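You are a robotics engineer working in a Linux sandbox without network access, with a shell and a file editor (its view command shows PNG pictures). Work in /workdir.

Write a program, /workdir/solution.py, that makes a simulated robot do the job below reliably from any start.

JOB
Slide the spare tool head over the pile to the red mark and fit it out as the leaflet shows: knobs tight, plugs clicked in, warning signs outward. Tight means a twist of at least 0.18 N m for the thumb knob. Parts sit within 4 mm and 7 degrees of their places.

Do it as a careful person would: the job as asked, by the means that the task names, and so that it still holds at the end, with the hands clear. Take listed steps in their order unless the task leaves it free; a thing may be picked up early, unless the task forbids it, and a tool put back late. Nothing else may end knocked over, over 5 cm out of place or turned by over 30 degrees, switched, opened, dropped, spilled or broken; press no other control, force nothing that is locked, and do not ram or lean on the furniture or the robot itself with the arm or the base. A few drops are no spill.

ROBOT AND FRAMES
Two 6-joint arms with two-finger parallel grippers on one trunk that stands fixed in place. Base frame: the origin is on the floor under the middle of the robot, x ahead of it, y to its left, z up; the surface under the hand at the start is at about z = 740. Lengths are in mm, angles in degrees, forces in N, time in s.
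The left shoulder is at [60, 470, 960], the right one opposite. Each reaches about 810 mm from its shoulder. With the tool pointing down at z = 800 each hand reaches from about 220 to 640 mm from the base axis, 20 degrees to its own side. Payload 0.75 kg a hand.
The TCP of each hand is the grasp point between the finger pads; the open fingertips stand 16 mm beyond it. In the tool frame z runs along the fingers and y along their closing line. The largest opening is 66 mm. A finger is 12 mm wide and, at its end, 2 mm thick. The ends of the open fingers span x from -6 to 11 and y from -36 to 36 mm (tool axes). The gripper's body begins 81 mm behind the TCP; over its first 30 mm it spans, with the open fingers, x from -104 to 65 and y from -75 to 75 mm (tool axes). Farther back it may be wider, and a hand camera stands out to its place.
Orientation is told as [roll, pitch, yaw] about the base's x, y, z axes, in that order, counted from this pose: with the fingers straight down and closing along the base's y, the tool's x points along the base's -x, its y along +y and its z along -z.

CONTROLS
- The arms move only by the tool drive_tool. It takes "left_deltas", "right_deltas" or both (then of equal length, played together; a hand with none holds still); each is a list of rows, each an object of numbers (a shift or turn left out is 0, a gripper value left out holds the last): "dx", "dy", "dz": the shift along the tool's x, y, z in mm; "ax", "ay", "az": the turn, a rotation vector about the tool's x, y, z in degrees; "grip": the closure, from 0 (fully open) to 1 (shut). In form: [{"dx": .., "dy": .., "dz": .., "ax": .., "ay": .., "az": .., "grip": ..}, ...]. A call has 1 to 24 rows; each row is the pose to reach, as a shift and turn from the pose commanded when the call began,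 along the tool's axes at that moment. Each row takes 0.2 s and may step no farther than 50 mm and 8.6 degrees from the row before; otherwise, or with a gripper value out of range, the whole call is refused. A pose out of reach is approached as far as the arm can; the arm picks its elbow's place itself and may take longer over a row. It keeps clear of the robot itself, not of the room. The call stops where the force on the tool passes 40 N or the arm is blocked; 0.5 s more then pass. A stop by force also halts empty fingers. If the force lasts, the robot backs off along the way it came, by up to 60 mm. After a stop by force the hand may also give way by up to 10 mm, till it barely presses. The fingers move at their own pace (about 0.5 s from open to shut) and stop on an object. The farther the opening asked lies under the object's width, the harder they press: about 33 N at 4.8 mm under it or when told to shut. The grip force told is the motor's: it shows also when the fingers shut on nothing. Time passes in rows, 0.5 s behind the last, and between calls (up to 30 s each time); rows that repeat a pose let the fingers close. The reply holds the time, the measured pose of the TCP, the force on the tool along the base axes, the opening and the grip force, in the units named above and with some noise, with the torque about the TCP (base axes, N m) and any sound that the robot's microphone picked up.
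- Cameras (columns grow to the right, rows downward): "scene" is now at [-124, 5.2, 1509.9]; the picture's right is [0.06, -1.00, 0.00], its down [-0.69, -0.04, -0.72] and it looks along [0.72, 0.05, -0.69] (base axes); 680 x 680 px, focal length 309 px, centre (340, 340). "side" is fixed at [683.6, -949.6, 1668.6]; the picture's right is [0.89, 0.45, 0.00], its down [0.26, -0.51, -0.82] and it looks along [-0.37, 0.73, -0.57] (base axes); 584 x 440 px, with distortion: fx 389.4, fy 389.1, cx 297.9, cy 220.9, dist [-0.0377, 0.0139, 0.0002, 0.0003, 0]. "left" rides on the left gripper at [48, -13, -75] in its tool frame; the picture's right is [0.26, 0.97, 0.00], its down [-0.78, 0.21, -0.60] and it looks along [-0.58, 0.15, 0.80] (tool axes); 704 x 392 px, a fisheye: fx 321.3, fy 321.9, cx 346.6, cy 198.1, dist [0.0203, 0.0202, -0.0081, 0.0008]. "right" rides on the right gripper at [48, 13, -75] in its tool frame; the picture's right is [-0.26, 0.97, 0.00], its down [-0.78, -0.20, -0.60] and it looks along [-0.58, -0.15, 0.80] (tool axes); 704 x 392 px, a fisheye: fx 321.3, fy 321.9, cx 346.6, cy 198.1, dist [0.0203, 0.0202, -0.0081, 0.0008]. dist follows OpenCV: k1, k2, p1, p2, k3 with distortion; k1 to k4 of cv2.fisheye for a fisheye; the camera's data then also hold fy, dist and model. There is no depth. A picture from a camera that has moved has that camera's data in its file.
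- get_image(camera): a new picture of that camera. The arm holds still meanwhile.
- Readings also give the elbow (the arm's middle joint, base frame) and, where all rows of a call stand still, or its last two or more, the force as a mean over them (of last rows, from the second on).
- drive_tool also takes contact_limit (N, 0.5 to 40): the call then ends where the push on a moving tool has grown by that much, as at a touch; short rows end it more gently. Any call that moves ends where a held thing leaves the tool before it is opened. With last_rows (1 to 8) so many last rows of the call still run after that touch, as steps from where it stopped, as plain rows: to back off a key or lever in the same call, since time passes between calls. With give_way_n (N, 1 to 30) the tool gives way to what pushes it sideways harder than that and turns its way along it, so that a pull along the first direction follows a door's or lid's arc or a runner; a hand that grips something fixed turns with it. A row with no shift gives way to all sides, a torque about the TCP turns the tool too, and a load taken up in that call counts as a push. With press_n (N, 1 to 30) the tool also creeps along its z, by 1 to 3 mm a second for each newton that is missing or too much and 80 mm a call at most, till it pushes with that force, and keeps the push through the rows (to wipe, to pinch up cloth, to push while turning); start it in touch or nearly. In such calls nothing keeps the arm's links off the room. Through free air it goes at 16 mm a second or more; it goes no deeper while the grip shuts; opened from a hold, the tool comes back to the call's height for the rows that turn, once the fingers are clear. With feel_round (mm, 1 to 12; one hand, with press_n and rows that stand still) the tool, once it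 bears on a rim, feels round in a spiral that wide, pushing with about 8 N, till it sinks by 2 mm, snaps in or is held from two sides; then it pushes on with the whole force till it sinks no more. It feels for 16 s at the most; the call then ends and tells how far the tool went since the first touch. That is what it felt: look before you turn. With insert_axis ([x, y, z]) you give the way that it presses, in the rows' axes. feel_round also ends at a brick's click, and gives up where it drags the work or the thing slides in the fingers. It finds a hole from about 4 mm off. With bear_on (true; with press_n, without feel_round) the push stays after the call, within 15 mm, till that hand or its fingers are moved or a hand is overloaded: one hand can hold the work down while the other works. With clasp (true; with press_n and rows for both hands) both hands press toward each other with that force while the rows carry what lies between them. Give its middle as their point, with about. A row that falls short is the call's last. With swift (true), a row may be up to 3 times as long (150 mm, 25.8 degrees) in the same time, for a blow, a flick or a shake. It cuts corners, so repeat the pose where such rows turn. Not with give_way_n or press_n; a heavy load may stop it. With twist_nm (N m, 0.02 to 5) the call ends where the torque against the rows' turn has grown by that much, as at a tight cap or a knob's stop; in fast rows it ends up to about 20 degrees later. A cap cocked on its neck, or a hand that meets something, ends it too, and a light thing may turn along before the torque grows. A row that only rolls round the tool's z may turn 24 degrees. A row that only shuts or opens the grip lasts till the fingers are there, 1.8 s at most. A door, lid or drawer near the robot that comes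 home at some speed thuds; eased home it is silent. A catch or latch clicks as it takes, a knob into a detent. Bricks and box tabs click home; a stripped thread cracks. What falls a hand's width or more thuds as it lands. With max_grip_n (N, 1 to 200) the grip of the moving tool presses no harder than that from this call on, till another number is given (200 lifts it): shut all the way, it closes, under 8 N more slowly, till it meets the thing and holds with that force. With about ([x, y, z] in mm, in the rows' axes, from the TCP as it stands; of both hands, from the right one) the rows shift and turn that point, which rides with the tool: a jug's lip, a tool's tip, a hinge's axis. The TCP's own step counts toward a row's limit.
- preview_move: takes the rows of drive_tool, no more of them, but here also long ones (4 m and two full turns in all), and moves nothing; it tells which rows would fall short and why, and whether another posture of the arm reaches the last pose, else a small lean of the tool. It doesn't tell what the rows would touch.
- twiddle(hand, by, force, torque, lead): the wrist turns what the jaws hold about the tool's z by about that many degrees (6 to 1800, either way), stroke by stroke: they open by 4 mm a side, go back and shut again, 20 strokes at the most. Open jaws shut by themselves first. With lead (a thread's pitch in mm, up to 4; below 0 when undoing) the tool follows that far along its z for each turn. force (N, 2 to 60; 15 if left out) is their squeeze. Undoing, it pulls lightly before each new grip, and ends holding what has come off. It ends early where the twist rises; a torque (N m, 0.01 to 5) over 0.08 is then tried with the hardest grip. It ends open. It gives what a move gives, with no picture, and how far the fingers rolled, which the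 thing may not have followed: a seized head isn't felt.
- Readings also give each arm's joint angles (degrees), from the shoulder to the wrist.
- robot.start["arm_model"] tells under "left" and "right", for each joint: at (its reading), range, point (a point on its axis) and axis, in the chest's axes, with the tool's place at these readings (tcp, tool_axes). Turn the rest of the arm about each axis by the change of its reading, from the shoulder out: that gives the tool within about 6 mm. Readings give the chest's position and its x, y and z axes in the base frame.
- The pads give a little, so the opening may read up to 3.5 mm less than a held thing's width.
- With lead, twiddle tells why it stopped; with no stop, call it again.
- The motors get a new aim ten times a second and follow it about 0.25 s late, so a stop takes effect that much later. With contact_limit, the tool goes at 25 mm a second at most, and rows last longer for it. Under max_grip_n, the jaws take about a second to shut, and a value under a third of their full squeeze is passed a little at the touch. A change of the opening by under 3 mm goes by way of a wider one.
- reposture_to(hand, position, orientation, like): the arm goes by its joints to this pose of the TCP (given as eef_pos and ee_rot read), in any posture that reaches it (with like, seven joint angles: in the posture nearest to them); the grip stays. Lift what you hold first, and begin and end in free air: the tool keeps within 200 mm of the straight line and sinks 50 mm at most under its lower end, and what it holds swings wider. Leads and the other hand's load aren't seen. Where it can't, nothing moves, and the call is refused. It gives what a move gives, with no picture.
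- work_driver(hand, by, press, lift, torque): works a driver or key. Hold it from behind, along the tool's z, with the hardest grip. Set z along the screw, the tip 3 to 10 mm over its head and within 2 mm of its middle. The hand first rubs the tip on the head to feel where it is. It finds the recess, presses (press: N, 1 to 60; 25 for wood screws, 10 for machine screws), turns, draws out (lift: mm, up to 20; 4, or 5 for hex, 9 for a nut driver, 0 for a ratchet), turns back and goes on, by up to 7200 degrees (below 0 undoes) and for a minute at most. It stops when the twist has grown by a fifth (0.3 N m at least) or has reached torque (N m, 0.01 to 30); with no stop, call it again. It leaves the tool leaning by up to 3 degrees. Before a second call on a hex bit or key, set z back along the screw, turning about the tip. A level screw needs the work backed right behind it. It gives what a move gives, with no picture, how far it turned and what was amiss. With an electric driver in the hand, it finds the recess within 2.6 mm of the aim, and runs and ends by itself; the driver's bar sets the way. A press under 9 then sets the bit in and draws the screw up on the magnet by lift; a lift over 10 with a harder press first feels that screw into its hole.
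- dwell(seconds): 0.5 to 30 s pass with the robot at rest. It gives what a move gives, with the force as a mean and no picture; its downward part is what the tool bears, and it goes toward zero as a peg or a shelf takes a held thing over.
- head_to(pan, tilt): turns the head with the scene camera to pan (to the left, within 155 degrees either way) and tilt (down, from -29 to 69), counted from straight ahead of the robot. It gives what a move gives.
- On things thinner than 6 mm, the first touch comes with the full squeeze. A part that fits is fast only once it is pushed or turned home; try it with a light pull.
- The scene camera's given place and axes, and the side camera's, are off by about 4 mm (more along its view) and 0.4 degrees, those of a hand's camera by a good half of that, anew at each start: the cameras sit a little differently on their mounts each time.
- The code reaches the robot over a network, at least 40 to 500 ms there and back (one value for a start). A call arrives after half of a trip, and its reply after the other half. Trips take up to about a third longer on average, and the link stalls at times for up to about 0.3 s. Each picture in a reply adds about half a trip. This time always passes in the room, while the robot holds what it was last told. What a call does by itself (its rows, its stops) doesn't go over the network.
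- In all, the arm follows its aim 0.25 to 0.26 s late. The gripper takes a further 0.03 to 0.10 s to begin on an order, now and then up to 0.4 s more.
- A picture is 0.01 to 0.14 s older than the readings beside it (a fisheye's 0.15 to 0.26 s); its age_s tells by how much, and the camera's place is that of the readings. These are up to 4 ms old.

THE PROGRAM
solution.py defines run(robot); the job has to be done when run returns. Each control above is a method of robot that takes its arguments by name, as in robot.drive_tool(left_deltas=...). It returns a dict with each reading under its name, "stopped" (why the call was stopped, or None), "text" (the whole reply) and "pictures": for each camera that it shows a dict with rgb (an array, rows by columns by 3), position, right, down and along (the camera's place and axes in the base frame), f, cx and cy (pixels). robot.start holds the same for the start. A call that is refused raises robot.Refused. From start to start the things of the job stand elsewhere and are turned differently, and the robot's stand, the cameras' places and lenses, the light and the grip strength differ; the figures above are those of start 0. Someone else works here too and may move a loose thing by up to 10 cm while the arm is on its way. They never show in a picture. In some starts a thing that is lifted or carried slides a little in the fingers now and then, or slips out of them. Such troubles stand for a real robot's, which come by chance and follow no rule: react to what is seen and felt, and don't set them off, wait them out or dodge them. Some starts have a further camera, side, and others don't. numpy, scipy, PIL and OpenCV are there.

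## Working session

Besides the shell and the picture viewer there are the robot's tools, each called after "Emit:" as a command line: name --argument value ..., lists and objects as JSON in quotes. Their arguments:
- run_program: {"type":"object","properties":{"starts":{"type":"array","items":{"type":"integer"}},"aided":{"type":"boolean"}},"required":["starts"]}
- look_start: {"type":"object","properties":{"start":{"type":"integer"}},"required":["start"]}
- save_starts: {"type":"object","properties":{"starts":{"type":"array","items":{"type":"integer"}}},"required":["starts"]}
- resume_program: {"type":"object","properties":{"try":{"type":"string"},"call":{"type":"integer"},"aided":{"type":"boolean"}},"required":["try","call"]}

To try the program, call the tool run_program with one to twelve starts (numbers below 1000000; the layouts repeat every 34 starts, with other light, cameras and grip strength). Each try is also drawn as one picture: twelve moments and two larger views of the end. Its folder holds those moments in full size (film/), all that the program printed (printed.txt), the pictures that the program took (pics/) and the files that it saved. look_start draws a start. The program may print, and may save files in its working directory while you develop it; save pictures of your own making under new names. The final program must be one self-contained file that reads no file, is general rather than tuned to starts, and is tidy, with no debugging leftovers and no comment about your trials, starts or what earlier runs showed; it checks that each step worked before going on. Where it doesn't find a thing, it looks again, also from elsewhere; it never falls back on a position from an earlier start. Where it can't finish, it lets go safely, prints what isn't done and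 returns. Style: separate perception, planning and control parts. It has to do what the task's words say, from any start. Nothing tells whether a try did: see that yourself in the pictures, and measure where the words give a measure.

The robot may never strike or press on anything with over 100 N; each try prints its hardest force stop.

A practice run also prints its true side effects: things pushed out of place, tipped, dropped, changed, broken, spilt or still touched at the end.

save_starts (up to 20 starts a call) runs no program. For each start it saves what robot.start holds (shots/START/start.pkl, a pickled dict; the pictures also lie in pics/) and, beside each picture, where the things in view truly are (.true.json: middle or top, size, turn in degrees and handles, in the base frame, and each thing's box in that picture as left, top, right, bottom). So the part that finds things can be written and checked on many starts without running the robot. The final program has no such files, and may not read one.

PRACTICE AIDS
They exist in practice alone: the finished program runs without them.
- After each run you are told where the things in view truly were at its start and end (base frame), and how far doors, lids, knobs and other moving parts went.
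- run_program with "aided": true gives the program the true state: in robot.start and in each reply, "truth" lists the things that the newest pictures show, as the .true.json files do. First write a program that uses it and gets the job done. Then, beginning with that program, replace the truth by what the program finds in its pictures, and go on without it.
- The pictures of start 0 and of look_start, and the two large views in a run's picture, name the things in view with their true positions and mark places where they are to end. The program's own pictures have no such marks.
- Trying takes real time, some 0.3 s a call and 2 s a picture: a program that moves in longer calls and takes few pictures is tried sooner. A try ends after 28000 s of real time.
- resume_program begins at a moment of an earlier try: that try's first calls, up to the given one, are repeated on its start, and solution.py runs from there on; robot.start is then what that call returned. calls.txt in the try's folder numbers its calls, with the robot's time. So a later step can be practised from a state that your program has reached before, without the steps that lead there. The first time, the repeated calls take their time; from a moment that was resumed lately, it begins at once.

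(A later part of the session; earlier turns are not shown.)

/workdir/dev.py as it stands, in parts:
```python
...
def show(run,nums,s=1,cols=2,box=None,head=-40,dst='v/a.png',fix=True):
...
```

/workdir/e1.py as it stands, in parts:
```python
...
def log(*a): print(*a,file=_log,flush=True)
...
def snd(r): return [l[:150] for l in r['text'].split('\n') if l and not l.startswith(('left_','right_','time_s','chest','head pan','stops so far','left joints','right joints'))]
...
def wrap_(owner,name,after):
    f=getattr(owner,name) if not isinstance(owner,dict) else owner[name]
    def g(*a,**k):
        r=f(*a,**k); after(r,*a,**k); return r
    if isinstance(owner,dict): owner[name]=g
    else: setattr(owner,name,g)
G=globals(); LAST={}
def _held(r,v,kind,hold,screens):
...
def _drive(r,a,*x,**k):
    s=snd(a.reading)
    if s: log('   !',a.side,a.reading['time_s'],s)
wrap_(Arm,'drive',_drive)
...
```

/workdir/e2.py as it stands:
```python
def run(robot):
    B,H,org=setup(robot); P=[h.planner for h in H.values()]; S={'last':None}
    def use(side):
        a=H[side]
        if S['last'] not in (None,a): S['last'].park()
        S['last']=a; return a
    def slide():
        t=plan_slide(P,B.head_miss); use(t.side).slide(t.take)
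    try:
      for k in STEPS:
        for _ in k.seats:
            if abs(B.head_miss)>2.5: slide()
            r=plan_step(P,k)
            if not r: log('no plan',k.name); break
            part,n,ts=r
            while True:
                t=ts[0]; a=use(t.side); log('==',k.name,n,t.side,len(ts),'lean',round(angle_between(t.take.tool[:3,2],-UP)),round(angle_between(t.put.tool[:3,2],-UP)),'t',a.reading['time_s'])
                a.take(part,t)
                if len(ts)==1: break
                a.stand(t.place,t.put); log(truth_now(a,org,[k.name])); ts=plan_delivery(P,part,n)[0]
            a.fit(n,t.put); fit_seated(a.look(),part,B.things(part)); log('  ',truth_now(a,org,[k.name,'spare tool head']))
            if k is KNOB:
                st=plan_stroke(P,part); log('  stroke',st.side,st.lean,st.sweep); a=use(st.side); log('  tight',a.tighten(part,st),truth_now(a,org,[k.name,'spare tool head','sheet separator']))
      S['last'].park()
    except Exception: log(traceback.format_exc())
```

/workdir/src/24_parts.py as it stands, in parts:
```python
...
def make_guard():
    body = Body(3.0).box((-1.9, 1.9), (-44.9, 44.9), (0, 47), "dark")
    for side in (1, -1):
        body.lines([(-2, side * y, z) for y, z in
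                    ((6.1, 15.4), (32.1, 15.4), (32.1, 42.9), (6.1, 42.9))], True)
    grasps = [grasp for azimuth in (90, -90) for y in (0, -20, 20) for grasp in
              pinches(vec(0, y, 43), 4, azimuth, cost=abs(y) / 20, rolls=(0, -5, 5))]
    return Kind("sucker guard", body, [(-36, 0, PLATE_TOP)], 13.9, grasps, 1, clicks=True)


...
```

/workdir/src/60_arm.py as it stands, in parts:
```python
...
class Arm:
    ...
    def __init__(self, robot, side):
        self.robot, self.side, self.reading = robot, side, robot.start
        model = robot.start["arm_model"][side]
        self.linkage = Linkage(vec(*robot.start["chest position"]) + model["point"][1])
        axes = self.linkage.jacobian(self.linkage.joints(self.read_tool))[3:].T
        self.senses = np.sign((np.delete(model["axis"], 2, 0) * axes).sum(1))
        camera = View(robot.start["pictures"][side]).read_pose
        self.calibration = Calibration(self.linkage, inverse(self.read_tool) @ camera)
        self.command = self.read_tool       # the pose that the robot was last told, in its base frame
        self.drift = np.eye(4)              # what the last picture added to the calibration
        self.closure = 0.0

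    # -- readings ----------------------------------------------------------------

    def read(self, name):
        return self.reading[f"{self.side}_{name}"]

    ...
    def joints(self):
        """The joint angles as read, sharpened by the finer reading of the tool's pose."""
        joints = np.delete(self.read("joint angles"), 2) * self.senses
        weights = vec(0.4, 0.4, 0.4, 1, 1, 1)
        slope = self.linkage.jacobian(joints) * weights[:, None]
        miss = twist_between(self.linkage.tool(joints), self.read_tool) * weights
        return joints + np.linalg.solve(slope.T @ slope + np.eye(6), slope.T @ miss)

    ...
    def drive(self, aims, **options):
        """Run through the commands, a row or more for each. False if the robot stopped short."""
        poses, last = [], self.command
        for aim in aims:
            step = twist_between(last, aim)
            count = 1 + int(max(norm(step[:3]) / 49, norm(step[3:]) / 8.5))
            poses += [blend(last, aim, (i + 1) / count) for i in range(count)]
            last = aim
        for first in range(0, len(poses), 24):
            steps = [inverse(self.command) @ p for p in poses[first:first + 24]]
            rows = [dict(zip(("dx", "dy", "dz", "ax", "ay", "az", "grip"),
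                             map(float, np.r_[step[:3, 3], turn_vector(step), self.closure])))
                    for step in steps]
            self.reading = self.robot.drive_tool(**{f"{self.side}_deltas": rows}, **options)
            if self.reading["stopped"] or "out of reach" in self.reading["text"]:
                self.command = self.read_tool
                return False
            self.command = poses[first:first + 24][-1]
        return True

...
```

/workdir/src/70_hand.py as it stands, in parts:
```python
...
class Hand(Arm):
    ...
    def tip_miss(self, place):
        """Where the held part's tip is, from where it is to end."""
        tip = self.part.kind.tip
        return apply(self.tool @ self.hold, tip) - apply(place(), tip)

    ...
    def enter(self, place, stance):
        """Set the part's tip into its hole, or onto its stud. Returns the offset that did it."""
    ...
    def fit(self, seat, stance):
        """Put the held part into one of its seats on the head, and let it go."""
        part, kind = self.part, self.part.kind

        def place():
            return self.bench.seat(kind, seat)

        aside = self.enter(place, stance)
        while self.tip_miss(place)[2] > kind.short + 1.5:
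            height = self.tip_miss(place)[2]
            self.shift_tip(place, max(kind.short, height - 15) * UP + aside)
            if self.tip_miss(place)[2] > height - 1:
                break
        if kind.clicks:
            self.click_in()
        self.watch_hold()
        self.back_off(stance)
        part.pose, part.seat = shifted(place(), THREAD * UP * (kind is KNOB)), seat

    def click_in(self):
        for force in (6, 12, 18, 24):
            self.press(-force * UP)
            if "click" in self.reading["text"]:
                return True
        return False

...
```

```bash
cd /workdir
cut -c1-200 runs/020_start10/log.txt | head -150
```

```text
left [0.74, 0.67, 0.71, 0.68, 0.75, 0.72] [-0.    0.05 -0.06  0.32 -1.56  1.84] [ 1.17 -0.6  -1.79 -0.08 -0.05 -0.24] [0.04 0.03 0.06 0.02 0.02 0.01]
right [0.73, 0.78, 0.74, 0.69, 0.72, 0.74] [ 0.11  0.16 -0.   -5.49 -0.4  -0.18] [-0.59  1.31 -0.64  0.05 -0.14  0.1 ] [0.04 0.02 0.07 0.01 0.03 0.02]
   HEAD moved -39.7 to -39.7
== sheet separator 0 right 1 lean 10 10 t 56.7
   [13] pre [-0.7  0.3 -0.1 -0.2 -0.1 -0.1] 0.79 271 cam (0.73, 110)
   [14] pre [ 0.1 -0.4 -0.1 -0.5 -0.2  0.2] 0.74 305 cam (0.75, 64)
   [15] held [-0.2  0.4 -0.3  1.8  1.3 -0.6] 0.72 267 cam None w 23.4
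   [16] held [ 0.6 -0.  -0.2 -0.  -0.8  0.2] 0.74 272 cam 0.81 w 23.4
   settle [ 0.  0. 18.] [-0.1  0.2  0.4] True
   [17] held [-0.1  0.   0.1 -0.  -0.1 -0.1] 0.74 270 cam 0.77 w 23.4
   settle [ 0.  0. 18.] [-0.1  0.3  0.2] True
   tip to [0. 0. 9.] [-0.2 -0.7  9.6] [3.7, 4.3, 2.3]
   [18] held [ 0.7  0.  -0.3 -0.  -0.8 -0.1] 0.7 266 cam 0.78 w 23.4
   tip to [-0.9 -0.6  7. ] [-1.5 -0.5  6.1] [3.4, 3.7, 3.8]
   [19] held [-0.7 -0.1  0.4 -0.1  0.8  0.1] 0.72 263 cam 0.79 w 23.4
   [20] seated [ 1.7 -0.6  1.5 -0.  -2.3 -0. ] z 36.2 0.72 277 cam 0.74
   [('sheet se', '[ -75. -127.   69.]', -90.0, 3), ('sheet se', '[-157. -181.   34.]', -176.0, 0), ('spare to', '[ -1. -39.  96.]', None, None)]
== sheet separator 1 left 1 lean 40 40 t 80.3
   [21] pre [-0.7 -1.8 -0.3  0.3  0.2 -1. ] 0.79 135 cam (0.73, 218)
   [22] pre [ 0.2  0.8  0.3  0.  -0.4  1.5] 0.68 189 cam (0.63, 113)
   [23] held [-2.4  0.1 -1.1  0.1 -0.6 -1.7] 0.75 160 cam 0.74 w 23.4
   [24] held [ 0.3  0.1 -0.9  0.4  1.2 -0.4] 0.83 149 cam 0.78 w 23.4
   [25] held [-0.1  0.   0.   0.2  0.1  0.1] 0.83 150 cam 0.77 w 23.4
   settle [ 0.  0. 18.] [-0.2 -0.1  0. ] True
   [26] held [-0.1 -0.1  0.1 -0.5  0.  -0.1] 0.83 157 cam 0.8 w 23.4
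   settle [ 0.  0. 18.] [-0.2  0.1 -0.1] True
   tip to [0. 0. 9.] [-1.   1.2  8.4] [0.7, -3.2, 4.5]
   [27] held [-0.   0.   0.  -0.1 -0.1 -0.2] 0.83 144 cam 0.75 w 23.4
   tip to [-1.   1.2  7. ] [-1.   1.3  6.7] [0.7, -3.0, 4.6]
   [28] held [ 0.1 -0.  -0.1 -0.1 -0.1 -0. ] 0.79 145 cam 0.76 w 23.4
   [29] seated [ 3.3  0.8  1.  -0.2 -3.5  1.9] z 35.7 0.87 117 cam 0.77
   [('sheet se', '[ -75. -126.   69.]', -90.0, 3), ('sheet se', '[-75.  46.  69.]', -88.0, 3), ('spare to', '[ -1. -39.  96.]', None, None)]
== thumb knob 0 right 1 lean 10 10 t 122.7
   [30] pre [ 0.3 -0.4 -0.3 -0.2  0.3 -0. ] 0.64 140 cam (0.64, 130)
   [31] pre [ 0.1  0.  -0.3 -0.2  0.3  0. ] 0.69 136 cam (0.71, 84)
   [32] held [-1.1  0.1  1.1  0.1  0.2 -0. ] 0.67 120 cam 0.75 w 28.6
   [33] held [ 0.   0.  -0.   0.1 -0.1 -0. ] 0.64 120 cam 0.7 w 28.6
   settle [ 0.   0.  14.8] [ 0.   0.3 -0.1] True
   [34] held [-0.   0.   0.  -0.1  0.   0. ] 0.58 120 cam 0.7 w 28.6
   settle [ 0.   0.  14.8] [-0.3 -0.2 -0.1] True
   tip to [0.  0.  5.8] [ 0.9 -0.3  6.3] [2.9, 4.2, 5.2]
   [35] held [ 0.1 -0.  -0.  -0.1 -0.2  0. ] 0.62 119 cam 0.72 w 28.6
   [36] held [ 0.   0.  -0.1  0.1 -0.  -0. ] 0.63 119 cam 0.72 w 28.6
   [37] seated [ 0.2 -0.  -0.7 -0.4  0.3 -0. ] z 109.3 0.6 141 cam 0.73
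   [('thumb kn', '[ 150. -393.   14.]', -20.0, 0), ('thumb kn', '[ -58. -126.  124.]', 50.0, 0), ('spare to', '[ -1. -39.  96.]', None, None)]
  stroke right 0 304.0
   [38] seated [ 0.2 -0.1 -0.2  0.1 -0.2  0. ] z 109.8 0.67 133 cam 0.74
    stroke 1 0.09 [-0.15, 0.34, 0.09] [6.5, 4.9, 2.5] [ 1.5  0.9 -0.2]
    stroke 11 0.16 [0.24, -0.44, 0.08] [-12.3, -11.1, 0.3] [ 2.  -0.7 -0.4]
    stroke 21 0.13 [0.09, -0.27, 0.07] [-4.6, -4.2, 1.0] [ 0.4 -1.2 -0.8]
    stroke 31 0.14 [-0.03, -0.07, 0.1] [5.4, 5.2, 2.3] [-0.3  0.1 -1. ]
   [39] seated [ 0.2 -0.2  1.2  0.  -0.   0. ] z 109.3 0.69 133 cam 0.73
    stroke 1 0.08 [0.17, -0.04, 0.02] [-5.7, -5.4, 0.8] [1.6 1.  0.5]
    stroke 11 0.11 [0.12, -0.32, 0.04] [-9.1, -9.7, 0.6] [ 2.  -0.6  0.2]
    stroke 21 0.11 [0.03, -0.22, 0.05] [-0.9, -1.6, 0.8] [ 0.2 -1.4  0.2]
    stroke 31 0.08 [0.07, 0.18, 0.04] [6.5, 6.2, 3.6] [-0.4  0.5  0. ]
   [40] seated [ 0.2 -0.2  0.8  0.1 -0.2  0. ] z 108.5 0.67 133 cam 0.73
    stroke 1 0.12 [0.26, -0.12, 0.07] [-9.8, -8.4, 0.8] [ 0.8  1.4 -1.3]
    stroke 11 0.07 [0.31, -0.3, 0.01] [-6.8, -8.8, -0.1] [ 3.9 -3.  -1.4]
    stroke 21 0.11 [-0.42, 0.22, 0.12] [8.3, 3.5, 4.9] [ 1.9 -4.6 -1.8]
    stroke 31 0.1 [-0.12, 0.24, 0.1] [7.3, 7.1, 5.0] [-1.2 -0.7 -2.1]
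   [41] seated [ 0.1 -0.1  0.6 -0.1 -0.  -0. ] z 107.4 0.66 132 cam 0.75
    stroke 1 -0.02 [-0.18, 0.4, 0.09] [3.0, 2.6, 2.3] [1.4 1.6 1. ]
    stroke 11 0.05 [0.1, -0.37, 0.09] [-11.2, -10.4, 0.8] [ 2.8 -1.3  0.6]
    stroke 21 -0.01 [0.16, -0.34, 0.03] [-4.8, -5.3, 0.1] [ 1.1 -2.1  0.6]
    stroke 31 -0.03 [0.27, -0.07, 0.02] [4.6, 4.7, 2.7] [-0.7 -0.1  0.2]
   [42] seated [ 0.4 -0.1  0.8  0.1 -0.5  0. ] z 106.5 0.65 132 cam 0.75
    stroke 1 0.11 [0.11, 0.0, 0.06] [-0.7, -0.5, -0.7] [ 1.6  1.  -0.1]
    stroke 11 0.08 [0.13, -0.31, 0.01] [-6.2, -5.9, 0.4] [ 2.2 -1.2 -0.2]
    stroke 21 0.15 [0.17, -0.33, 0.08] [-3.7, -2.3, -0.1] [ 0.4 -1.5 -0.4]
    stroke 31 0.11 [-0.38, 0.26, 0.11] [11.6, 10.5, 7.7] [-0.6  0.6 -0.9]
   [43] seated [ 0.2 -0.1  0.7  0.  -0.3  0. ] z 105.6 0.66 132 cam 0.76
    stroke 1 0.03 [0.17, -0.03, 0.04] [-2.3, -3.3, 0.9] [ 2.2  0.6 -0.5]
    stroke 11 0.03 [0.45, -0.17, 0.02] [-13.8, -13.0, -0.2] [ 1.4 -1.  -0.7]
    stroke 21 0.07 [-0.07, -0.22, 0.09] [1.6, 2.0, 2.3] [-0.2 -0.1 -1. ]
    stroke 31 0.05 [-0.23, 0.13, 0.1] [9.0, 9.2, 3.0] [-0.2  1.6 -1.3]
   [44] seated [ 0.1 -0.   0.9  0.2 -0.1  0. ] z 104.7 0.71 133 cam 0.76
    stroke 1 0.07 [0.0, 0.13, 0.07] [-2.1, -2.2, 1.6] [ 2.2 -0.3  1.1]
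    stroke 11 0.09 [0.03, -0.23, 0.07] [-12.7, -12.2, 0.9] [ 0.6 -1.1  1.1]
    stroke 21 0.1 [-0.06, -0.14, 0.09] [-2.5, -2.0, 0.4] [-1.1  0.5  0.8]
    stroke 31 0.13 [-0.33, 0.05, 0.15] [10.0, 10.5, 3.8] [-0.2  2.2  0.5]
   [45] seated [ 0.1 -0.1  0.6  0.  -0.1  0. ] z 103.8 0.71 125 cam 0.76
    stroke 1 0.29 [-0.16, 0.27, 0.32] [3.2, 2.8, 2.5] [1.7 1.6 0.7]
  tight True [('sheet se', '[ -77. -127.   69.]', -90.0, 0), ('sheet se', '[-75.  46.  69.]', -89.0, 3), ('thumb kn', '[ 150. -393.   14.]', -20.0, 0), ('thumb kn', '[ -58. -127.  118.]', 18.0, 0), ('
== thumb knob 1 right 1 lean 30 30 t 439.5
   [46] pre [-0.  -0.5 -0.7  0.   0.1 -0. ] 0.71 137 cam None
   [47] pre [ 0.   0.1 -0.8  0.   0.2  0. ] 0.79 140 cam None
   [48] held [ 0.2  0.1  1.6 -0.1  0.2  0.1] 0.77 124 cam None w 28.1
   [49] held [-0.1 -0.   0.2 -0.1  0.2  0. ] 0.75 124 cam 0.75 w 28.1
   settle [ 0.   0.  14.8] [ 0.2 -0.6  0.2] False
   [50] held [ 0.1  0.  -0.2  0.  -0.1  0. ] 0.77 124 cam 0.75 w 28.1
   settle [ 0.   0.  14.8] [ 0.2 -0.2 -0.2] True
   tip to [0.  0.  5.8] [1.9 0.2 9.1] [4.7, 5.7, 6.0]
   [51] held [-0.  -0.   0.1  0.   0.  -0. ] 0.74 124 cam 0.75 w 28.1
   tip to [ 0.   0.  15.8] [ 2.1  3.  16.1] [-12.7, -16.5, -3.3]
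   settle [ 0.   0.  14.8] [1.4 1.9 3.3] False
   [52] held [ 0.1  0.  -0.1  0.  -0.  -0. ] 0.75 124 cam 0.77 w 28.1
   settle [ 0.   0.  14.8] [2.2 1.7 4.3] False
   tip to [0.  0.  5.8] [ 2.2  3.3 10.8] [10.8, 12.4, 7.6]
   [53] held [-0. -0.  0.  0.  0. -0.] 0.74 124 cam 0.78 w 28.1
   tip to [ 0.   0.  15.8] [ 1.1  3.7 19.6] [-13.0, -17.4, -2.9]
   settle [ 1.   0.  14.8] [0.3 1.9 2.3] False
   [54] held [-0. -0.  0.  0.  0. -0.] 0.72 124 cam 0.76 w 28.1
   settle [ 1.   0.  14.8] [ 0.1 -0.   0.8] True
   tip to [1.  0.  5.8] [ 1.2 -0.5  5.7] [9.0, 12.1, 4.3]
   [55] held [-0.  -0.   0.2  0.  -0.9 -0. ] 0.73 124 cam 0.74 w 28.1
   [56] held [ 0. -0. -0. -0. -0.  0.] 0.75 123 cam 0.74 w 28.1
   [57] seated [ 0.2  0.4 -0.3 -0.2  0.3  0. ] z 109.7 0.77 138 cam 0.75
   [('thumb kn', '[-58.  46. 124.]', 31.0, 0), ('thumb kn', '[ -58. -126.  118.]', 18.0, 0), ('spare to', '[ -1. -39.  96.]', None, None)]
  stroke left 0 304.0
   [58] seated [ 0.2  0.2 -0.3 -0.3 -0.  -0. ] z 109.7 0.7 132 cam 0.65
    stroke 1 0.09 [0.07, 0.29, 0.1] [8.0, -8.8, 3.8] [-1.6 -0.4  0.5]
    stroke 11 0.05 [0.35, 0.11, 0.06] [4.9, -6.7, 5.2] [-1.2  0.4  0.1]
    stroke 21 0.09 [-0.16, -0.12, 0.1] [-15.3, 16.2, 0.0] [-0.4 -0.1  0.1]
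    stroke 31 0.1 [-0.12, -0.08, 0.11] [-6.0, 5.7, 2.6] [-0.3 -0.5 -0.3]
   [59] seated [ 0.1 -0.1  1.1 -0.4 -0.  -0. ] z 109.1 0.69 135 cam 0.64
    stroke 1 0.12 [0.1, 0.31, 0.08] [12.0, -14.3, 6.9] [-1.8 -0.6  0.7]
    stroke 11 0.15 [0.35, 0.18, 0.11] [9.5, -10.5, 7.0] [-1.2  0.2  0.3]
    stroke 21 0.09 [0.13, 0.19, 0.05] [-4.6, 4.8, 1.5] [-0.3 -0.1  0.2]
    stroke 31 0.07 [0.08, 0.12, 0.03] [5.8, -5.7, 6.2] [-0.2 -0.7  0. ]
   [60] seated [ 0.2 -0.1  1.  -0.3 -0.1  0. ] z 108.4 0.72 135 cam 0.63
    stroke 1 0.12 [-0.17, 0.03, 0.1] [3.7, -4.5, 6.0] [-2.3 -1.   1.3]
    stroke 11 0.06 [-0.11, 0.22, 0.04] [3.1, -3.1, 5.3] [-1.4  0.4  1.1]
    stroke 21 0.09 [-0.09, 0.01, 0.06] [-14.6, 14.4, 0.2] [0.  0.4 0.9]
    stroke 31 0.07 [-0.34, -0.3, 0.04] [-13.4, 14.7, -0.5] [ 0.3 -0.9  0.5]
   [61] seated [ 0.2 -0.2  0.8 -0.2 -0.   0. ] z 107.5 0.7 135 cam 0.66
    stroke 1 0.11 [0.39, 0.23, 0.04] [13.3, -15.3, 7.2] [-1.1  0.2  0.6]
    stroke 11 0.12 [-0.36, -0.22, 0.06] [-15.0, 15.3, 0.3] [-1.1 -0.3  0.4]
    stroke 21 0.14 [0.11, 0.22, 0.08] [-6.9, 6.6, 3.4] [-0.9 -0.4  0.2]
    stroke 31 0.14 [-0.2, -0.19, 0.08] [-16.6, 15.9, -0.4] [-1.1 -0.1 -0.1]
   [62] seated [ 0.2 -0.1  1.  -0.3 -0.   0. ] z 106.8 0.73 136 cam 0.67
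    stroke 1 0.07 [0.15, 0.14, 0.11] [1.7, -2.6, -0.3] [-0.1  0.5 -1.8]
    stroke 11 0.0 [0.15, 0.38, 0.05] [11.5, -10.4, 4.4] [-0.3 -0.9 -2.1]
    stroke 21 -0.04 [-0.33, -0.3, 0.0] [-16.2, 16.7, -0.1] [-1.9 -0.9 -2.2]
    stroke 31 0.03 [-0.19, -0.09, 0.08] [-10.5, 10.6, 0.5] [-2.4  0.2 -2.1]
   [63] seated [ 0.1 -0.1  0.6 -0.3 -0.  -0. ] z 105.7 0.71 135 cam 0.62
    stroke 1 0.04 [-0.37, -0.08, 0.07] [1.5, -2.3, 2.6] [-1.8 -0.7 -1.1]
    stroke 11 0.04 [0.33, 0.13, 0.06] [5.1, -6.3, 4.5] [-1.4  0.2 -1.2]
    stroke 21 0.02 [0.21, 0.04, 0.04] [-8.4, 8.0, -0.4] [-0.7  0.1 -1.5]
    stroke 31 0.03 [-0.37, -0.16, 0.06] [-16.7, 17.2, 0.9] [-0.5 -0.8 -1.5]
   [64] seated [ 0.1 -0.1  1.  -0.3  0.2 -0. ] z 105.0 0.72 135 cam 0.65
    stroke 1 0.06 [-0.19, -0.21, 0.05] [2.2, -2.8, 2.4] [-1.7 -0.4 -1. ]
    stroke 11 0.06 [0.41, 0.13, 0.04] [10.3, -11.8, 5.0] [-1.2  0.3 -1.4]
    stroke 21 0.06 [0.42, 0.28, 0.04] [3.9, -7.3, 6.6] [-0.5  0.1 -1.5]
    stroke 31 0.05 [-0.16, -0.03, 0.04] [-4.0, 4.3, 2.3] [-0.6 -0.6 -1.5]
   [65] seated [ 0.1 -0.1  0.7 -0.3  0.  -0. ] z 104.0 0.71 123 cam 0.64
    stroke 1 0.26 [-0.2, -0.14, 0.24] [-9.6, 7.2, 0.0] [-1.9 -0.6 -0.2]
  tight True [('sheet se', '[ -77. -127.   69.]', -90.0, 0), ('sheet se', '[-77.  46.  69.]', -90.0, 0), ('thumb kn', '[-58.  46. 118.]', 3.0, 0), ('thumb kn', '[ -58. -126.  118.]', 18.0, 0), ('spare
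== lifting sucker 0 right 1 lean 30 30 t 517.9
   [66] pre [-0.6  0.2  0.7 -0.2  0.1 -0. ] 0.78 137 cam (0.72, 145)
```

```bash
cd /workdir && tail -n +149 runs/020_start10/log.txt | grep -v "held\|pre \[" | cut -c1-170 | awk '/^==/{n=0} {n++; if(n<=16) print}' | head -130; grep -n "" runs/020_start10/calls.txt | sed -n '60,110p' | cut -c1-110 | awk 'NR%6==0'
```

```text
== lifting sucker 0 right 1 lean 30 30 t 517.9
   settle [ 0.   0.  49.8] [-0.  -0.1  0.3] True
   settle [ 0.   0.  49.8] [0.2 0.1 0. ] True
   tip to [ 0.   0.  40.8] [ 1.2  0.3 42.6] [3.6, 3.7, 4.7]
   tip to [ 5.3  4.9 25.5] [ 5.3  4.8 25.1] [2.6, 2.0, 4.3]
   tip to [ 5.3  4.9 10.1] [4.5 3.7 7.9] [2.3, 3.8, 4.9]
   tip to [5.3 4.9 0. ] [5.7 5.4 0.9] [-18.0, -17.1, 1.2]
   [73] seated [ 0.2  0.1  0.1 -0.5  0.5 -0. ] z 53.3 0.86 68 cam 0.79
   [('lifting ', '[-168.  320.   37.]', 90.0, 0), ('lifting ', '[ -9. -63.  89.]', -147.0, 0), ('spare to', '[ -1. -39.  96.]', None, None)]
== lifting sucker 1 left 1 lean 20 20 t 766.6
   settle [ 0.   0.  49.8] [ 0.7  0.  -0. ] False
   settle [ 0.   0.  49.8] [-0.5  0.4 -0.1] False
   tip to [ 0.   0.  40.8] [-0.7  0.9 41.7] [12.1, -13.1, 3.0]
   tip to [-0.5  0.8 26.8] [ 0.2  0.7 28.2] [9.4, -11.6, 2.0]
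   tip to [-0.5  0.8 13.2] [-0.4  0.6 14.2] [7.2, -7.3, 3.3]
   tip to [-0.5  0.8  0. ] [-0.1  0.6  0.1] [3.2, -4.7, 4.3]
   [81] seated [ 0.3  0.1 -1.1  0.3  0.8  0. ] z 52.1 0.8 70 cam 0.74
   [('lifting ', '[ -9. -16.  89.]', 11.0, 0), ('lifting ', '[ -9. -63.  89.]', -147.0, 0), ('spare to', '[ -1. -39.  96.]', None, None)]
== forwarding sucker 1 left 1 lean 10 10 t 868.3
   settle [ 0.   0.  49.8] [ 1.3 -0.6 -0.8] False
   settle [ 0.   0.  49.8] [-0.5  0.7  0.4] False
   tip to [ 0.   0.  40.8] [-0.8 -1.1 42.3] [11.7, -10.2, 3.7]
   tip to [-1.  -1.  27.3] [-0.9 -1.1 28.9] [10.0, -10.5, 2.9]
   tip to [-1.  -1.  13.9] [ 0.5 -1.6 18.8] [5.4, -5.6, 3.6]
   tip to [-1.  -1.   3.8] [-1.2 -1.3  2.9] [6.2, -5.6, 4.1]
   tip to [-1. -1.  0.] [-1.1 -0.9 -0.5] [12.1, -12.6, 8.3]
   [89] seated [-0.1 -0.2 -1.3  0.4 -0.   0. ] z 51.9 0.58 95 cam 0.7
   [('forwardi', '[ 44. 201.  37.]', 113.0, 0), ('forwardi', '[-9. 34. 89.]', 90.0, 0), ('spare to', '[ -1. -39.  96.]', None, None)]
== forwarding sucker 0 left 1 lean 40 40 t 921.8
   settle [ 0.   0.  49.8] [ 1.8 -2.5  1.6] False
   settle [ 0.   0.  49.8] [-0.1 -0.1  1.1] True
   tip to [ 0.   0.  40.8] [ 1.   0.4 41.9] [13.5, -15.6, 1.9]
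   tip to [ 1.   0.4 27. ] [-1.   0.3 25.2] [13.3, -15.9, 2.3]
   tip to [ 1.   0.4 10.2] [ 0.5  0.3 13.2] [5.5, -7.8, 4.2]
   tip to [1.  0.4 0. ] [ 0.9 -0.7 -0.2] [8.6, -10.1, 10.1]
   [97] seated [ 0.3  0.1 -0.3 -0.1 -0.1 -0. ] z 52.9 0.65 115 cam 0.69
   [('forwardi', '[  -8. -113.   89.]', 128.0, 0), ('forwardi', '[-9. 34. 89.]', 90.0, 0), ('spare to', '[ -1. -39.  96.]', None, None)]
== vacuum valve 0 right 1 lean 20 20 t 816.3
   settle [ 0.   0.  22.4] [0.1 0.2 0.6] True
   settle [ 0.   0.  22.4] [1.4 1.1 2.6] False
   tip to [ 0.   0.  13.4] [ 0.7 -0.6 14.1] [12.5, 10.1, 3.5]
   tip to [ 0.9 -0.5  0. ] [1.7 0.  3.8] [13.8, 11.7, 11.3]
   tip to [ 0.9 -0.5  0. ] [1.9 0.2 3.6] [14.1, 12.1, 11.2]
   press -6.0 [-15.8, -12.1, 5.8] [ 47.8 -69.8 135.8]
   ! right 1012.4 ['heard: snap']
   press -12.0 [-13.3, -10.1, 7.7] [ 46.9 -70.2 131.6]
   press -18.0 [-10.4, -7.9, 13.0] [ 46.8 -70.7 131.5]
   press -24.0 [-14.2, -10.8, 16.5] [ 46.9 -72.1 131. ]
   HEAD moved -2.3 to -42.0
   [105] seated [ 0.4  0.5 -0.5 -0.   0.1  0. ] z 92.0 0.88 86 cam 0.72
   [('vacuum v', '[ 46. -72. 113.]', -158.0, 1), ('spare to', '[ -1. -41.  96.]', None, None)]
== blower nozzle 0 left 1 lean 20 20 t 973.6
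   settle [ 0.   0.  26.7] [ 2.5 -3.1  1. ] False
   settle [ 0.   0.  26.7] [0.1 0.  0.7] True
   tip to [ 0.   0.  17.7] [-0.8  0.3 18. ] [13.2, -17.7, 1.9]
   tip to [-0.7 -0.3  3.1] [-0.  -1.2  7.6] [12.2, -18.8, 7.2]
   tip to [-0.7 -0.3  0. ] [ 0.4 -1.8  7.2] [11.0, -17.0, 11.3]
   press -6.0 [-12.6, 16.6, 5.6] [-55.3 -68.1 128.4]
   ! left 1064.0 ['heard: snap']
   press -12.0 [3.6, -4.5, 10.1] [-56.  -66.9 122.9]
   press -18.0 [4.4, -5.3, 17.3] [-56.6 -65.7 121.1]
   press -24.0 [-4.1, 6.6, 18.2] [-57.3 -62.3 116.1]
   HEAD moved 4.0 to -38.0
   [113] seated [-0.3 -0.7 -2.2  0.4  1.7 -0. ] z 74.1 0.7 61 cam 0.66
   [('blower n', '[-58. -61.  99.]', -14.0, 1), ('spare to', '[ -1. -38.  96.]', None, None)]
== blower nozzle 1 left 1 lean 10 10 t 1073.4
   settle [ 0.   0.  26.7] [-0.1 -0.   0.6] True
   settle [ 0.   0.  26.7] [-2.   2.5 -3.3] False
   tip to [ 0.   0.  17.7] [-1.8  2.4 23.3] [12.7, -17.4, 9.5]
   tip to [ 0.   0.  27.7] [-0.5  1.6 25.8] [-18.4, 23.0, -3.6]
   settle [ 0.   0.  26.7] [-1.3  2.6 -1.5] False
   settle [ 0.   0.  26.7] [-0.  -0.6 -0.2] False
   tip to [ 0.   0.  17.7] [-1.1 -0.3 16.6] [12.8, -20.1, 3.9]
   tip to [-0.6 -0.9  1.7] [-0.8 -0.6  7.6] [3.6, -7.8, 4.6]
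   tip to [-0.6 -0.9  0. ] [-0.5 -1.   2.4] [8.5, -13.9, 9.7]
   ! left 1128.1 ['heard: snap']
   tip to [-0.6 -0.9  0. ] [-0.4 -0.8  0.3] [12.3, -18.4, 11.1]
   press -6.0 [-11.9, 16.0, 6.1] [-55.6 -17.4 120.5]
   press -12.0 [11.9, -15.7, 18.8] [-55.4 -17.4 120.2]
   press -18.0 [12.7, -16.6, 18.8] [-55.6 -17.2 118.2]
   press -24.0 [9.5, -10.2, 21.7] [-56.3 -16.7 115.7]
== sucker guard 0 right 1 lean 20 20 t 1028.4
   settle [ 0.   0.  16.9] [ 0.2 -0.2  0.3] True
   settle [ 0.   0.  16.9] [2.1 2.8 3.1] False
   tip to [0.  0.  7.9] [0.7 0.1 9.3] [10.8, 9.7, 1.6]
   tip to [ 0.6 -0.7  0. ] [ 1.4 -0.7  1.4] [15.5, 13.2, 7.1]
   press -6.0 [-7.2, -5.0, 8.1] [-35.  -38.2 149.8]
   press -12.0 [-11.9, -8.2, 11.6] [-35.3 -38.6 149.7]
   press -18.0 [-10.1, -4.9, 15.1] [-35.8 -39.2 149.1]
   press -24.0 [-14.2, -7.7, 18.7] [-36.9 -40.  148.4]
   HEAD moved -3.0 to -41.0
   [132] seated [  0.5  -0.  -10.7   0.6  -2.3   0.2] z 89.3 0.73 132 cam 0.72
   [('sucker g', '[-37. -43. 124.]', -90.0, 3), ('spare to', '[ -1. -41.  96.]', None, None)]
== rear guide 0 right 1 lean 10 10 t 1190.2
   settle [ 0.   0.  55.1] [ 0.8  1.  -3.2] False
   settle [ 0.   0.  55.1] [-1.7 -0.6 -3. ] False
   tip to [ 0.   0.  46.1] [-0.4 -0.2 45.7] [7.5, 5.7, 2.1]
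   tip to [-1.  -0.3 29.1] [-1.   0.7 29.7] [3.7, 3.6, 4.8]
   tip to [-1.  -0.3 14.7] [-1.3 -0.1 11.6] [2.0, 2.0, 4.8]
   tip to [-1.  -0.3  4. ] [-2.4 -0.6  2.1] [3.6, 2.9, 3.7]
   [140] seated [-0.  -0.1 -0.5  0.1 -0.1  1.1] z 47.4 0.74 56 cam 0.75
   [('rear gui', '[   5. -310.   37.]', -90.0, 0), ('rear gui', '[ -16. -165.   85.]', -89.0, 0), ('spare to', '[ -1. -40.  96.]', None, None)]
== rear guide 1 right 2 lean 20 20 t 1233.7
   settle [0. 0. 3.] [-0.2  1.9  1.7] False
   tip to [-0. -0. -2.] [2.8 3.8 1.2] [6.5, 10.3, 8.0]
[('rear gui', '[-134.    0.    7.]', -40.0, 84), ('rear gui', '[ -16. -165.   85.]', -89.0, 0)]
== rear guide 1 left 1 lean 20 20 t 1146.8
Traceback (most recent call last):
  File "solution.py", line 1828, in run
    a.take(part,t)
    ~~~~~~^^^^^^^^
  File "solution.py", line 1578, in take
    self._sight(part, 3.0)
    ~~~~~~~~~~~^^^^^^^^^^^
  File "solution.py", line 1597, in _sight
    raise Lost(f"the {part.kind.name} is not where it was")
<run_path>.Lost: the rear guide is not where it was

65:65 122.7 s drive_tool
71:71 134.1 s get_image
77:77 146.6 s drive_tool
83:83 152.9 s drive_tool
89:89 158.8 s get_image
95:95 169.8 s drive_tool
101:101 180.0 s drive_tool
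107:107 189.8 s drive_tool
```

```bash
cd /workdir && python - <<'EOF'
def sub(f,a,b,n=1):
    s=open(f).read(); assert a in s,(f,a); open(f,'w').write(s.replace(a,b,n))
sub('src/70_hand.py','''            if "click" in self.reading["text"]:
                return True
        return False''','''            if self.clicked:
                break''')
sub('src/70_hand.py','''        if kind.clicks:
            self.click_in()''','''        if kind.clicks and not self.clicked:
            self.click_in()''')
sub('src/70_hand.py','''        aside = self.enter(place, stance)
        while self.tip_miss(place)[2] > kind.short + 1.5:''','''        self.clicked = False
        aside = self.enter(place, stance)
        while self.tip_miss(place)[2] > kind.short + 1.5 and not self.clicked:''')
sub('src/60_arm.py','''            if self.reading["stopped"] or''','''            self.clicked |= any(line.startswith("heard") and ("snap" in line or "click" in line)
                                for line in self.reading["text"].splitlines())
            if self.reading["stopped"] or''')
sub('src/60_arm.py','''        self.closure = 0.0
''','''        self.closure = 0.0
        self.clicked = False                # whether a click was heard since this was last reset
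''')
sub('src/24_parts.py','13.9, grasps, 1, clicks=True)','13.9, grasps, 1)')
sub('e1.py','''    s=snd(a.reading)
''','''    s=snd(a.reading); DATA.append((a.side,a.reading['time_s'],sys._getframe(2).f_code.co_name,a.linkage.joints(np.array(x[0])),a.joints,a.width,a.part is not None,r,a.read('wrist_force'),a.read('moment')))
''')
sub('e1.py','''G=globals(); LAST={}''','''G=globals(); LAST={}; DATA=[]; T0=time.time()
wrap_(Arm,'picture',lambda v,a:DATA.append((a.side,a.reading['time_s'],'picture',None,v.joints,a.width,a.part is not None,True,None,None)))
def dump(): pickle.dump(DATA,open('data.pkl','wb')); log('real time',round(time.time()-T0))''')
sub('e2.py',"    except Exception: log(traceback.format_exc())","    except Exception: log(traceback.format_exc())\n    dump()")
EOF
python build.py e1.py e2.py; python - <<'EOF'
from dev import *
show('020',[132,71,72,131],s=1,cols=2,fix=False)
EOF
```

```text
1842 lines
```

View /workdir/v/a.png

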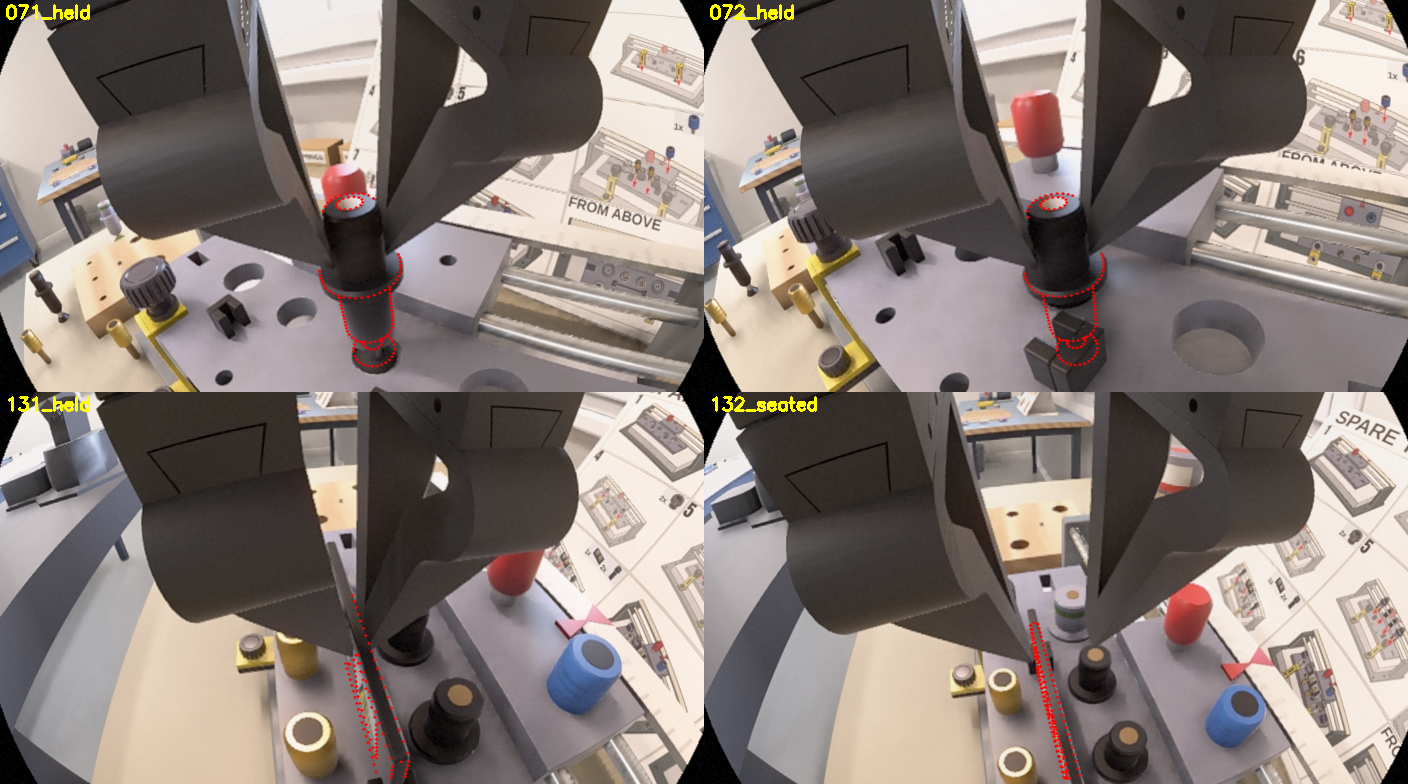

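Emit:
run_program --starts '[1,3,13]' --aided true

```text
start 1: the program ran to its end; ended at 1170 s after 598 calls; force stops 0; side effects: none; picture: runs/021_start1/film.png
truly, at the start (base frame, mm): lifting sucker middle [356.0, 448.0, 777.0], turned 21.0 degrees; forwarding sucker middle [350.0, 215.0, 777.0], turned 103.0 degrees; sheet separator middle [364.0, -24.0, 774.0], turned -8.0 degrees; rear guide middle [545.0, -340.0, 777.0], turned -90.0 degrees; lifting sucker middle [740.0, 158.0, 777.0], turned -145.0 degrees; forwarding sucker middle [627.0, 178.0, 777.0], turned 159.0 degrees; sheet separator middle [374.0, -178.0, 774.0], turned -76.0 degrees; rear guide middle [545.0, -430.0, 777.0], turned -90.0 degrees; sucker guard middle [615.0, -385.0, 764.0], turned -90.0 degrees; blower nozzle middle [691.0, 335.0, 763.0], turned 79.0 degrees; thumb knob middle [419.0, -272.0, 754.0], turned 10.0 degrees; blower nozzle middle [335.0, 101.0, 763.0], turned 15.0 degrees; thumb knob middle [423.0, -454.0, 754.0], turned 141.0 degrees; vacuum valve middle [408.0, 139.0, 761.0], turned 91.0 degrees; spare tool head middle [539.0, -29.0, 836.0], slid to 0.0 (shut 0.0, open 40.0)
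truly, at the end (base frame, mm): lifting sucker middle [529.0, -45.0, 829.0], turned -21.0 degrees; forwarding sucker middle [350.0, 215.0, 777.0], turned 103.0 degrees; sheet separator middle [465.0, 16.0, 809.0], turned -90.0 degrees; rear guide middle [545.0, -340.0, 777.0], turned -90.0 degrees; lifting sucker middle [740.0, 158.0, 777.0], turned -145.0 degrees; forwarding sucker middle [627.0, 178.0, 777.0], turned 159.0 degrees; sheet separator middle [463.0, -154.0, 809.0], turned -96.0 degrees; rear guide middle [545.0, -430.0, 777.0], turned -90.0 degrees; sucker guard middle [615.0, -385.0, 764.0], turned -90.0 degrees; blower nozzle middle [691.0, 335.0, 763.0], turned 79.0 degrees; thumb knob middle [482.0, -156.0, 858.0], turned -13.0 degrees; blower nozzle middle [335.0, 101.0, 763.0], turned 15.0 degrees; vacuum valve middle [408.0, 139.0, 761.0], turned 91.0 degrees; pack of washers middle [925.0, 205.0, 760.0], turned -95.0 degrees; pack of springs middle [910.0, 320.0, 760.0], turned -82.0 degrees; spare tool head middle [539.0, -69.0, 836.0], slid to 39.7 (shut 0.0, open 40.0)
truly, parts that move: spare tool head slides from 0 (shut) to 40 (open) mm: 0 at the start, 0 to 42.9 on the way, 39.7 at the end

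start 3: the program ran to its end; ended at 1894 s after 1058 calls; force stops 0; side effects: none; picture: runs/021_start3/film.png
truly, at the start (base frame, mm): lifting sucker middle [617.0, 461.0, 777.0], turned 50.0 degrees; forwarding sucker middle [361.0, 309.0, 777.0], turned -110.0 degrees; sheet separator middle [550.0, -385.0, 774.0], turned 166.0 degrees; rear guide middle [495.0, -190.0, 777.0], turned -90.0 degrees; lifting sucker middle [349.0, 248.0, 777.0], turned 58.0 degrees; forwarding sucker middle [300.0, 419.0, 777.0], turned 42.0 degrees; sheet separator middle [615.0, -229.0, 774.0], turned 45.0 degrees; rear guide middle [495.0, -280.0, 777.0], turned -90.0 degrees; sucker guard middle [565.0, -235.0, 764.0], turned -90.0 degrees; blower nozzle middle [718.0, 262.0, 763.0], turned 41.0 degrees; thumb knob middle [375.0, -34.0, 754.0], turned -107.0 degrees; blower nozzle middle [662.0, 303.0, 763.0], turned -125.0 degrees; thumb knob middle [336.0, -92.0, 754.0], turned -98.0 degrees; vacuum valve middle [289.0, 121.0, 761.0], turned -164.0 degrees; spare tool head middle [489.0, 121.0, 836.0], slid to 0.0 (shut 0.0, open 40.0); leaflet middle [768.0, 8.0, 873.0], turned -92.0 degrees
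truly, at the end (base frame, mm): lifting sucker middle [481.0, 104.0, 829.0], turned 9.0 degrees; forwarding sucker middle [482.0, 7.0, 829.0], turned -152.0 degrees; sheet separator middle [413.0, -6.0, 809.0], turned -91.0 degrees; rear guide middle [473.0, 204.0, 825.0], turned -92.0 degrees; lifting sucker middle [480.0, 57.0, 829.0], turned 36.0 degrees; forwarding sucker middle [481.0, 155.0, 829.0], turned 11.0 degrees; sheet separator middle [413.0, 167.0, 809.0], turned -90.0 degrees; rear guide middle [473.0, -43.0, 825.0], turned -90.0 degrees; sucker guard middle [453.0, 79.0, 864.0], turned -90.0 degrees; blower nozzle middle [432.0, 102.0, 839.0], turned 24.0 degrees; thumb knob middle [432.0, -6.0, 858.0], turned -109.0 degrees; blower nozzle middle [432.0, 58.0, 839.0], turned -105.0 degrees; thumb knob middle [432.0, 166.0, 858.0], turned -88.0 degrees; vacuum valve middle [536.0, 50.0, 854.0], turned -111.0 degrees
truly, parts that move: spare tool head slides from 0 (shut) to 40 (open) mm: 0 at the start, 0 to 45.9 on the way, 39.9 at the end

start 13: the program ran to its end; ended at 148 s after 103 calls; force stops 0; side effects: none; picture: runs/021_start13/film.png
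truly, at the start (base frame, mm): lifting sucker middle [293.0, 377.0, 777.0], turned -53.0 degrees; forwarding sucker middle [395.0, 427.0, 777.0], turned 111.0 degrees; sheet separator middle [339.0, -30.0, 774.0], turned -162.0 degrees; rear guide middle [495.0, -340.0, 777.0], turned -90.0 degrees; lifting sucker middle [555.0, 176.0, 777.0], turned -51.0 degrees; forwarding sucker middle [351.0, 156.0, 777.0], turned 172.0 degrees; sheet separator middle [355.0, -292.0, 774.0], turned -175.0 degrees; rear guide middle [495.0, -430.0, 777.0], turned -90.0 degrees; sucker guard middle [565.0, -385.0, 764.0], turned -90.0 degrees; blower nozzle middle [331.0, 61.0, 763.0], turned 52.0 degrees; thumb knob middle [326.0, -423.0, 754.0], turned 65.0 degrees; blower nozzle middle [352.0, 102.0, 763.0], turned 162.0 degrees; thumb knob middle [341.0, -549.0, 754.0], turned 169.0 degrees; vacuum valve middle [608.0, 186.0, 761.0], turned -127.0 degrees; spare tool head middle [489.0, -29.0, 836.0], slid to 0.0 (shut 0.0, open 40.0)
truly, at the end (base frame, mm): lifting sucker middle [293.0, 377.0, 777.0], turned -53.0 degrees; forwarding sucker middle [395.0, 427.0, 777.0], turned 111.0 degrees; sheet separator middle [415.0, 17.0, 809.0], turned -90.0 degrees; rear guide middle [495.0, -340.0, 777.0], turned -90.0 degrees; lifting sucker middle [555.0, 176.0, 777.0], turned -51.0 degrees; forwarding sucker middle [351.0, 156.0, 777.0], turned 172.0 degrees; sheet separator middle [415.0, -157.0, 809.0], turned -90.0 degrees; rear guide middle [495.0, -430.0, 777.0], turned -90.0 degrees; sucker guard middle [565.0, -385.0, 764.0], turned -90.0 degrees; blower nozzle middle [331.0, 61.0, 763.0], turned 52.0 degrees; thumb knob middle [299.0, -507.0, 754.0], turned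 63.0 degrees; blower nozzle middle [352.0, 102.0, 763.0], turned 162.0 degrees; thumb knob middle [341.0, -549.0, 754.0], turned 169.0 degrees; vacuum valve middle [608.0, 186.0, 761.0], turned -127.0 degrees; spare tool head middle [489.0, -69.0, 836.0], slid to 40.1 (shut 0.0, open 40.0)
truly, parts that move: spare tool head slides from 0 (shut) to 40 (open) mm: 0 at the start, 0 to 40.1 on the way, 40.1 at the end
```

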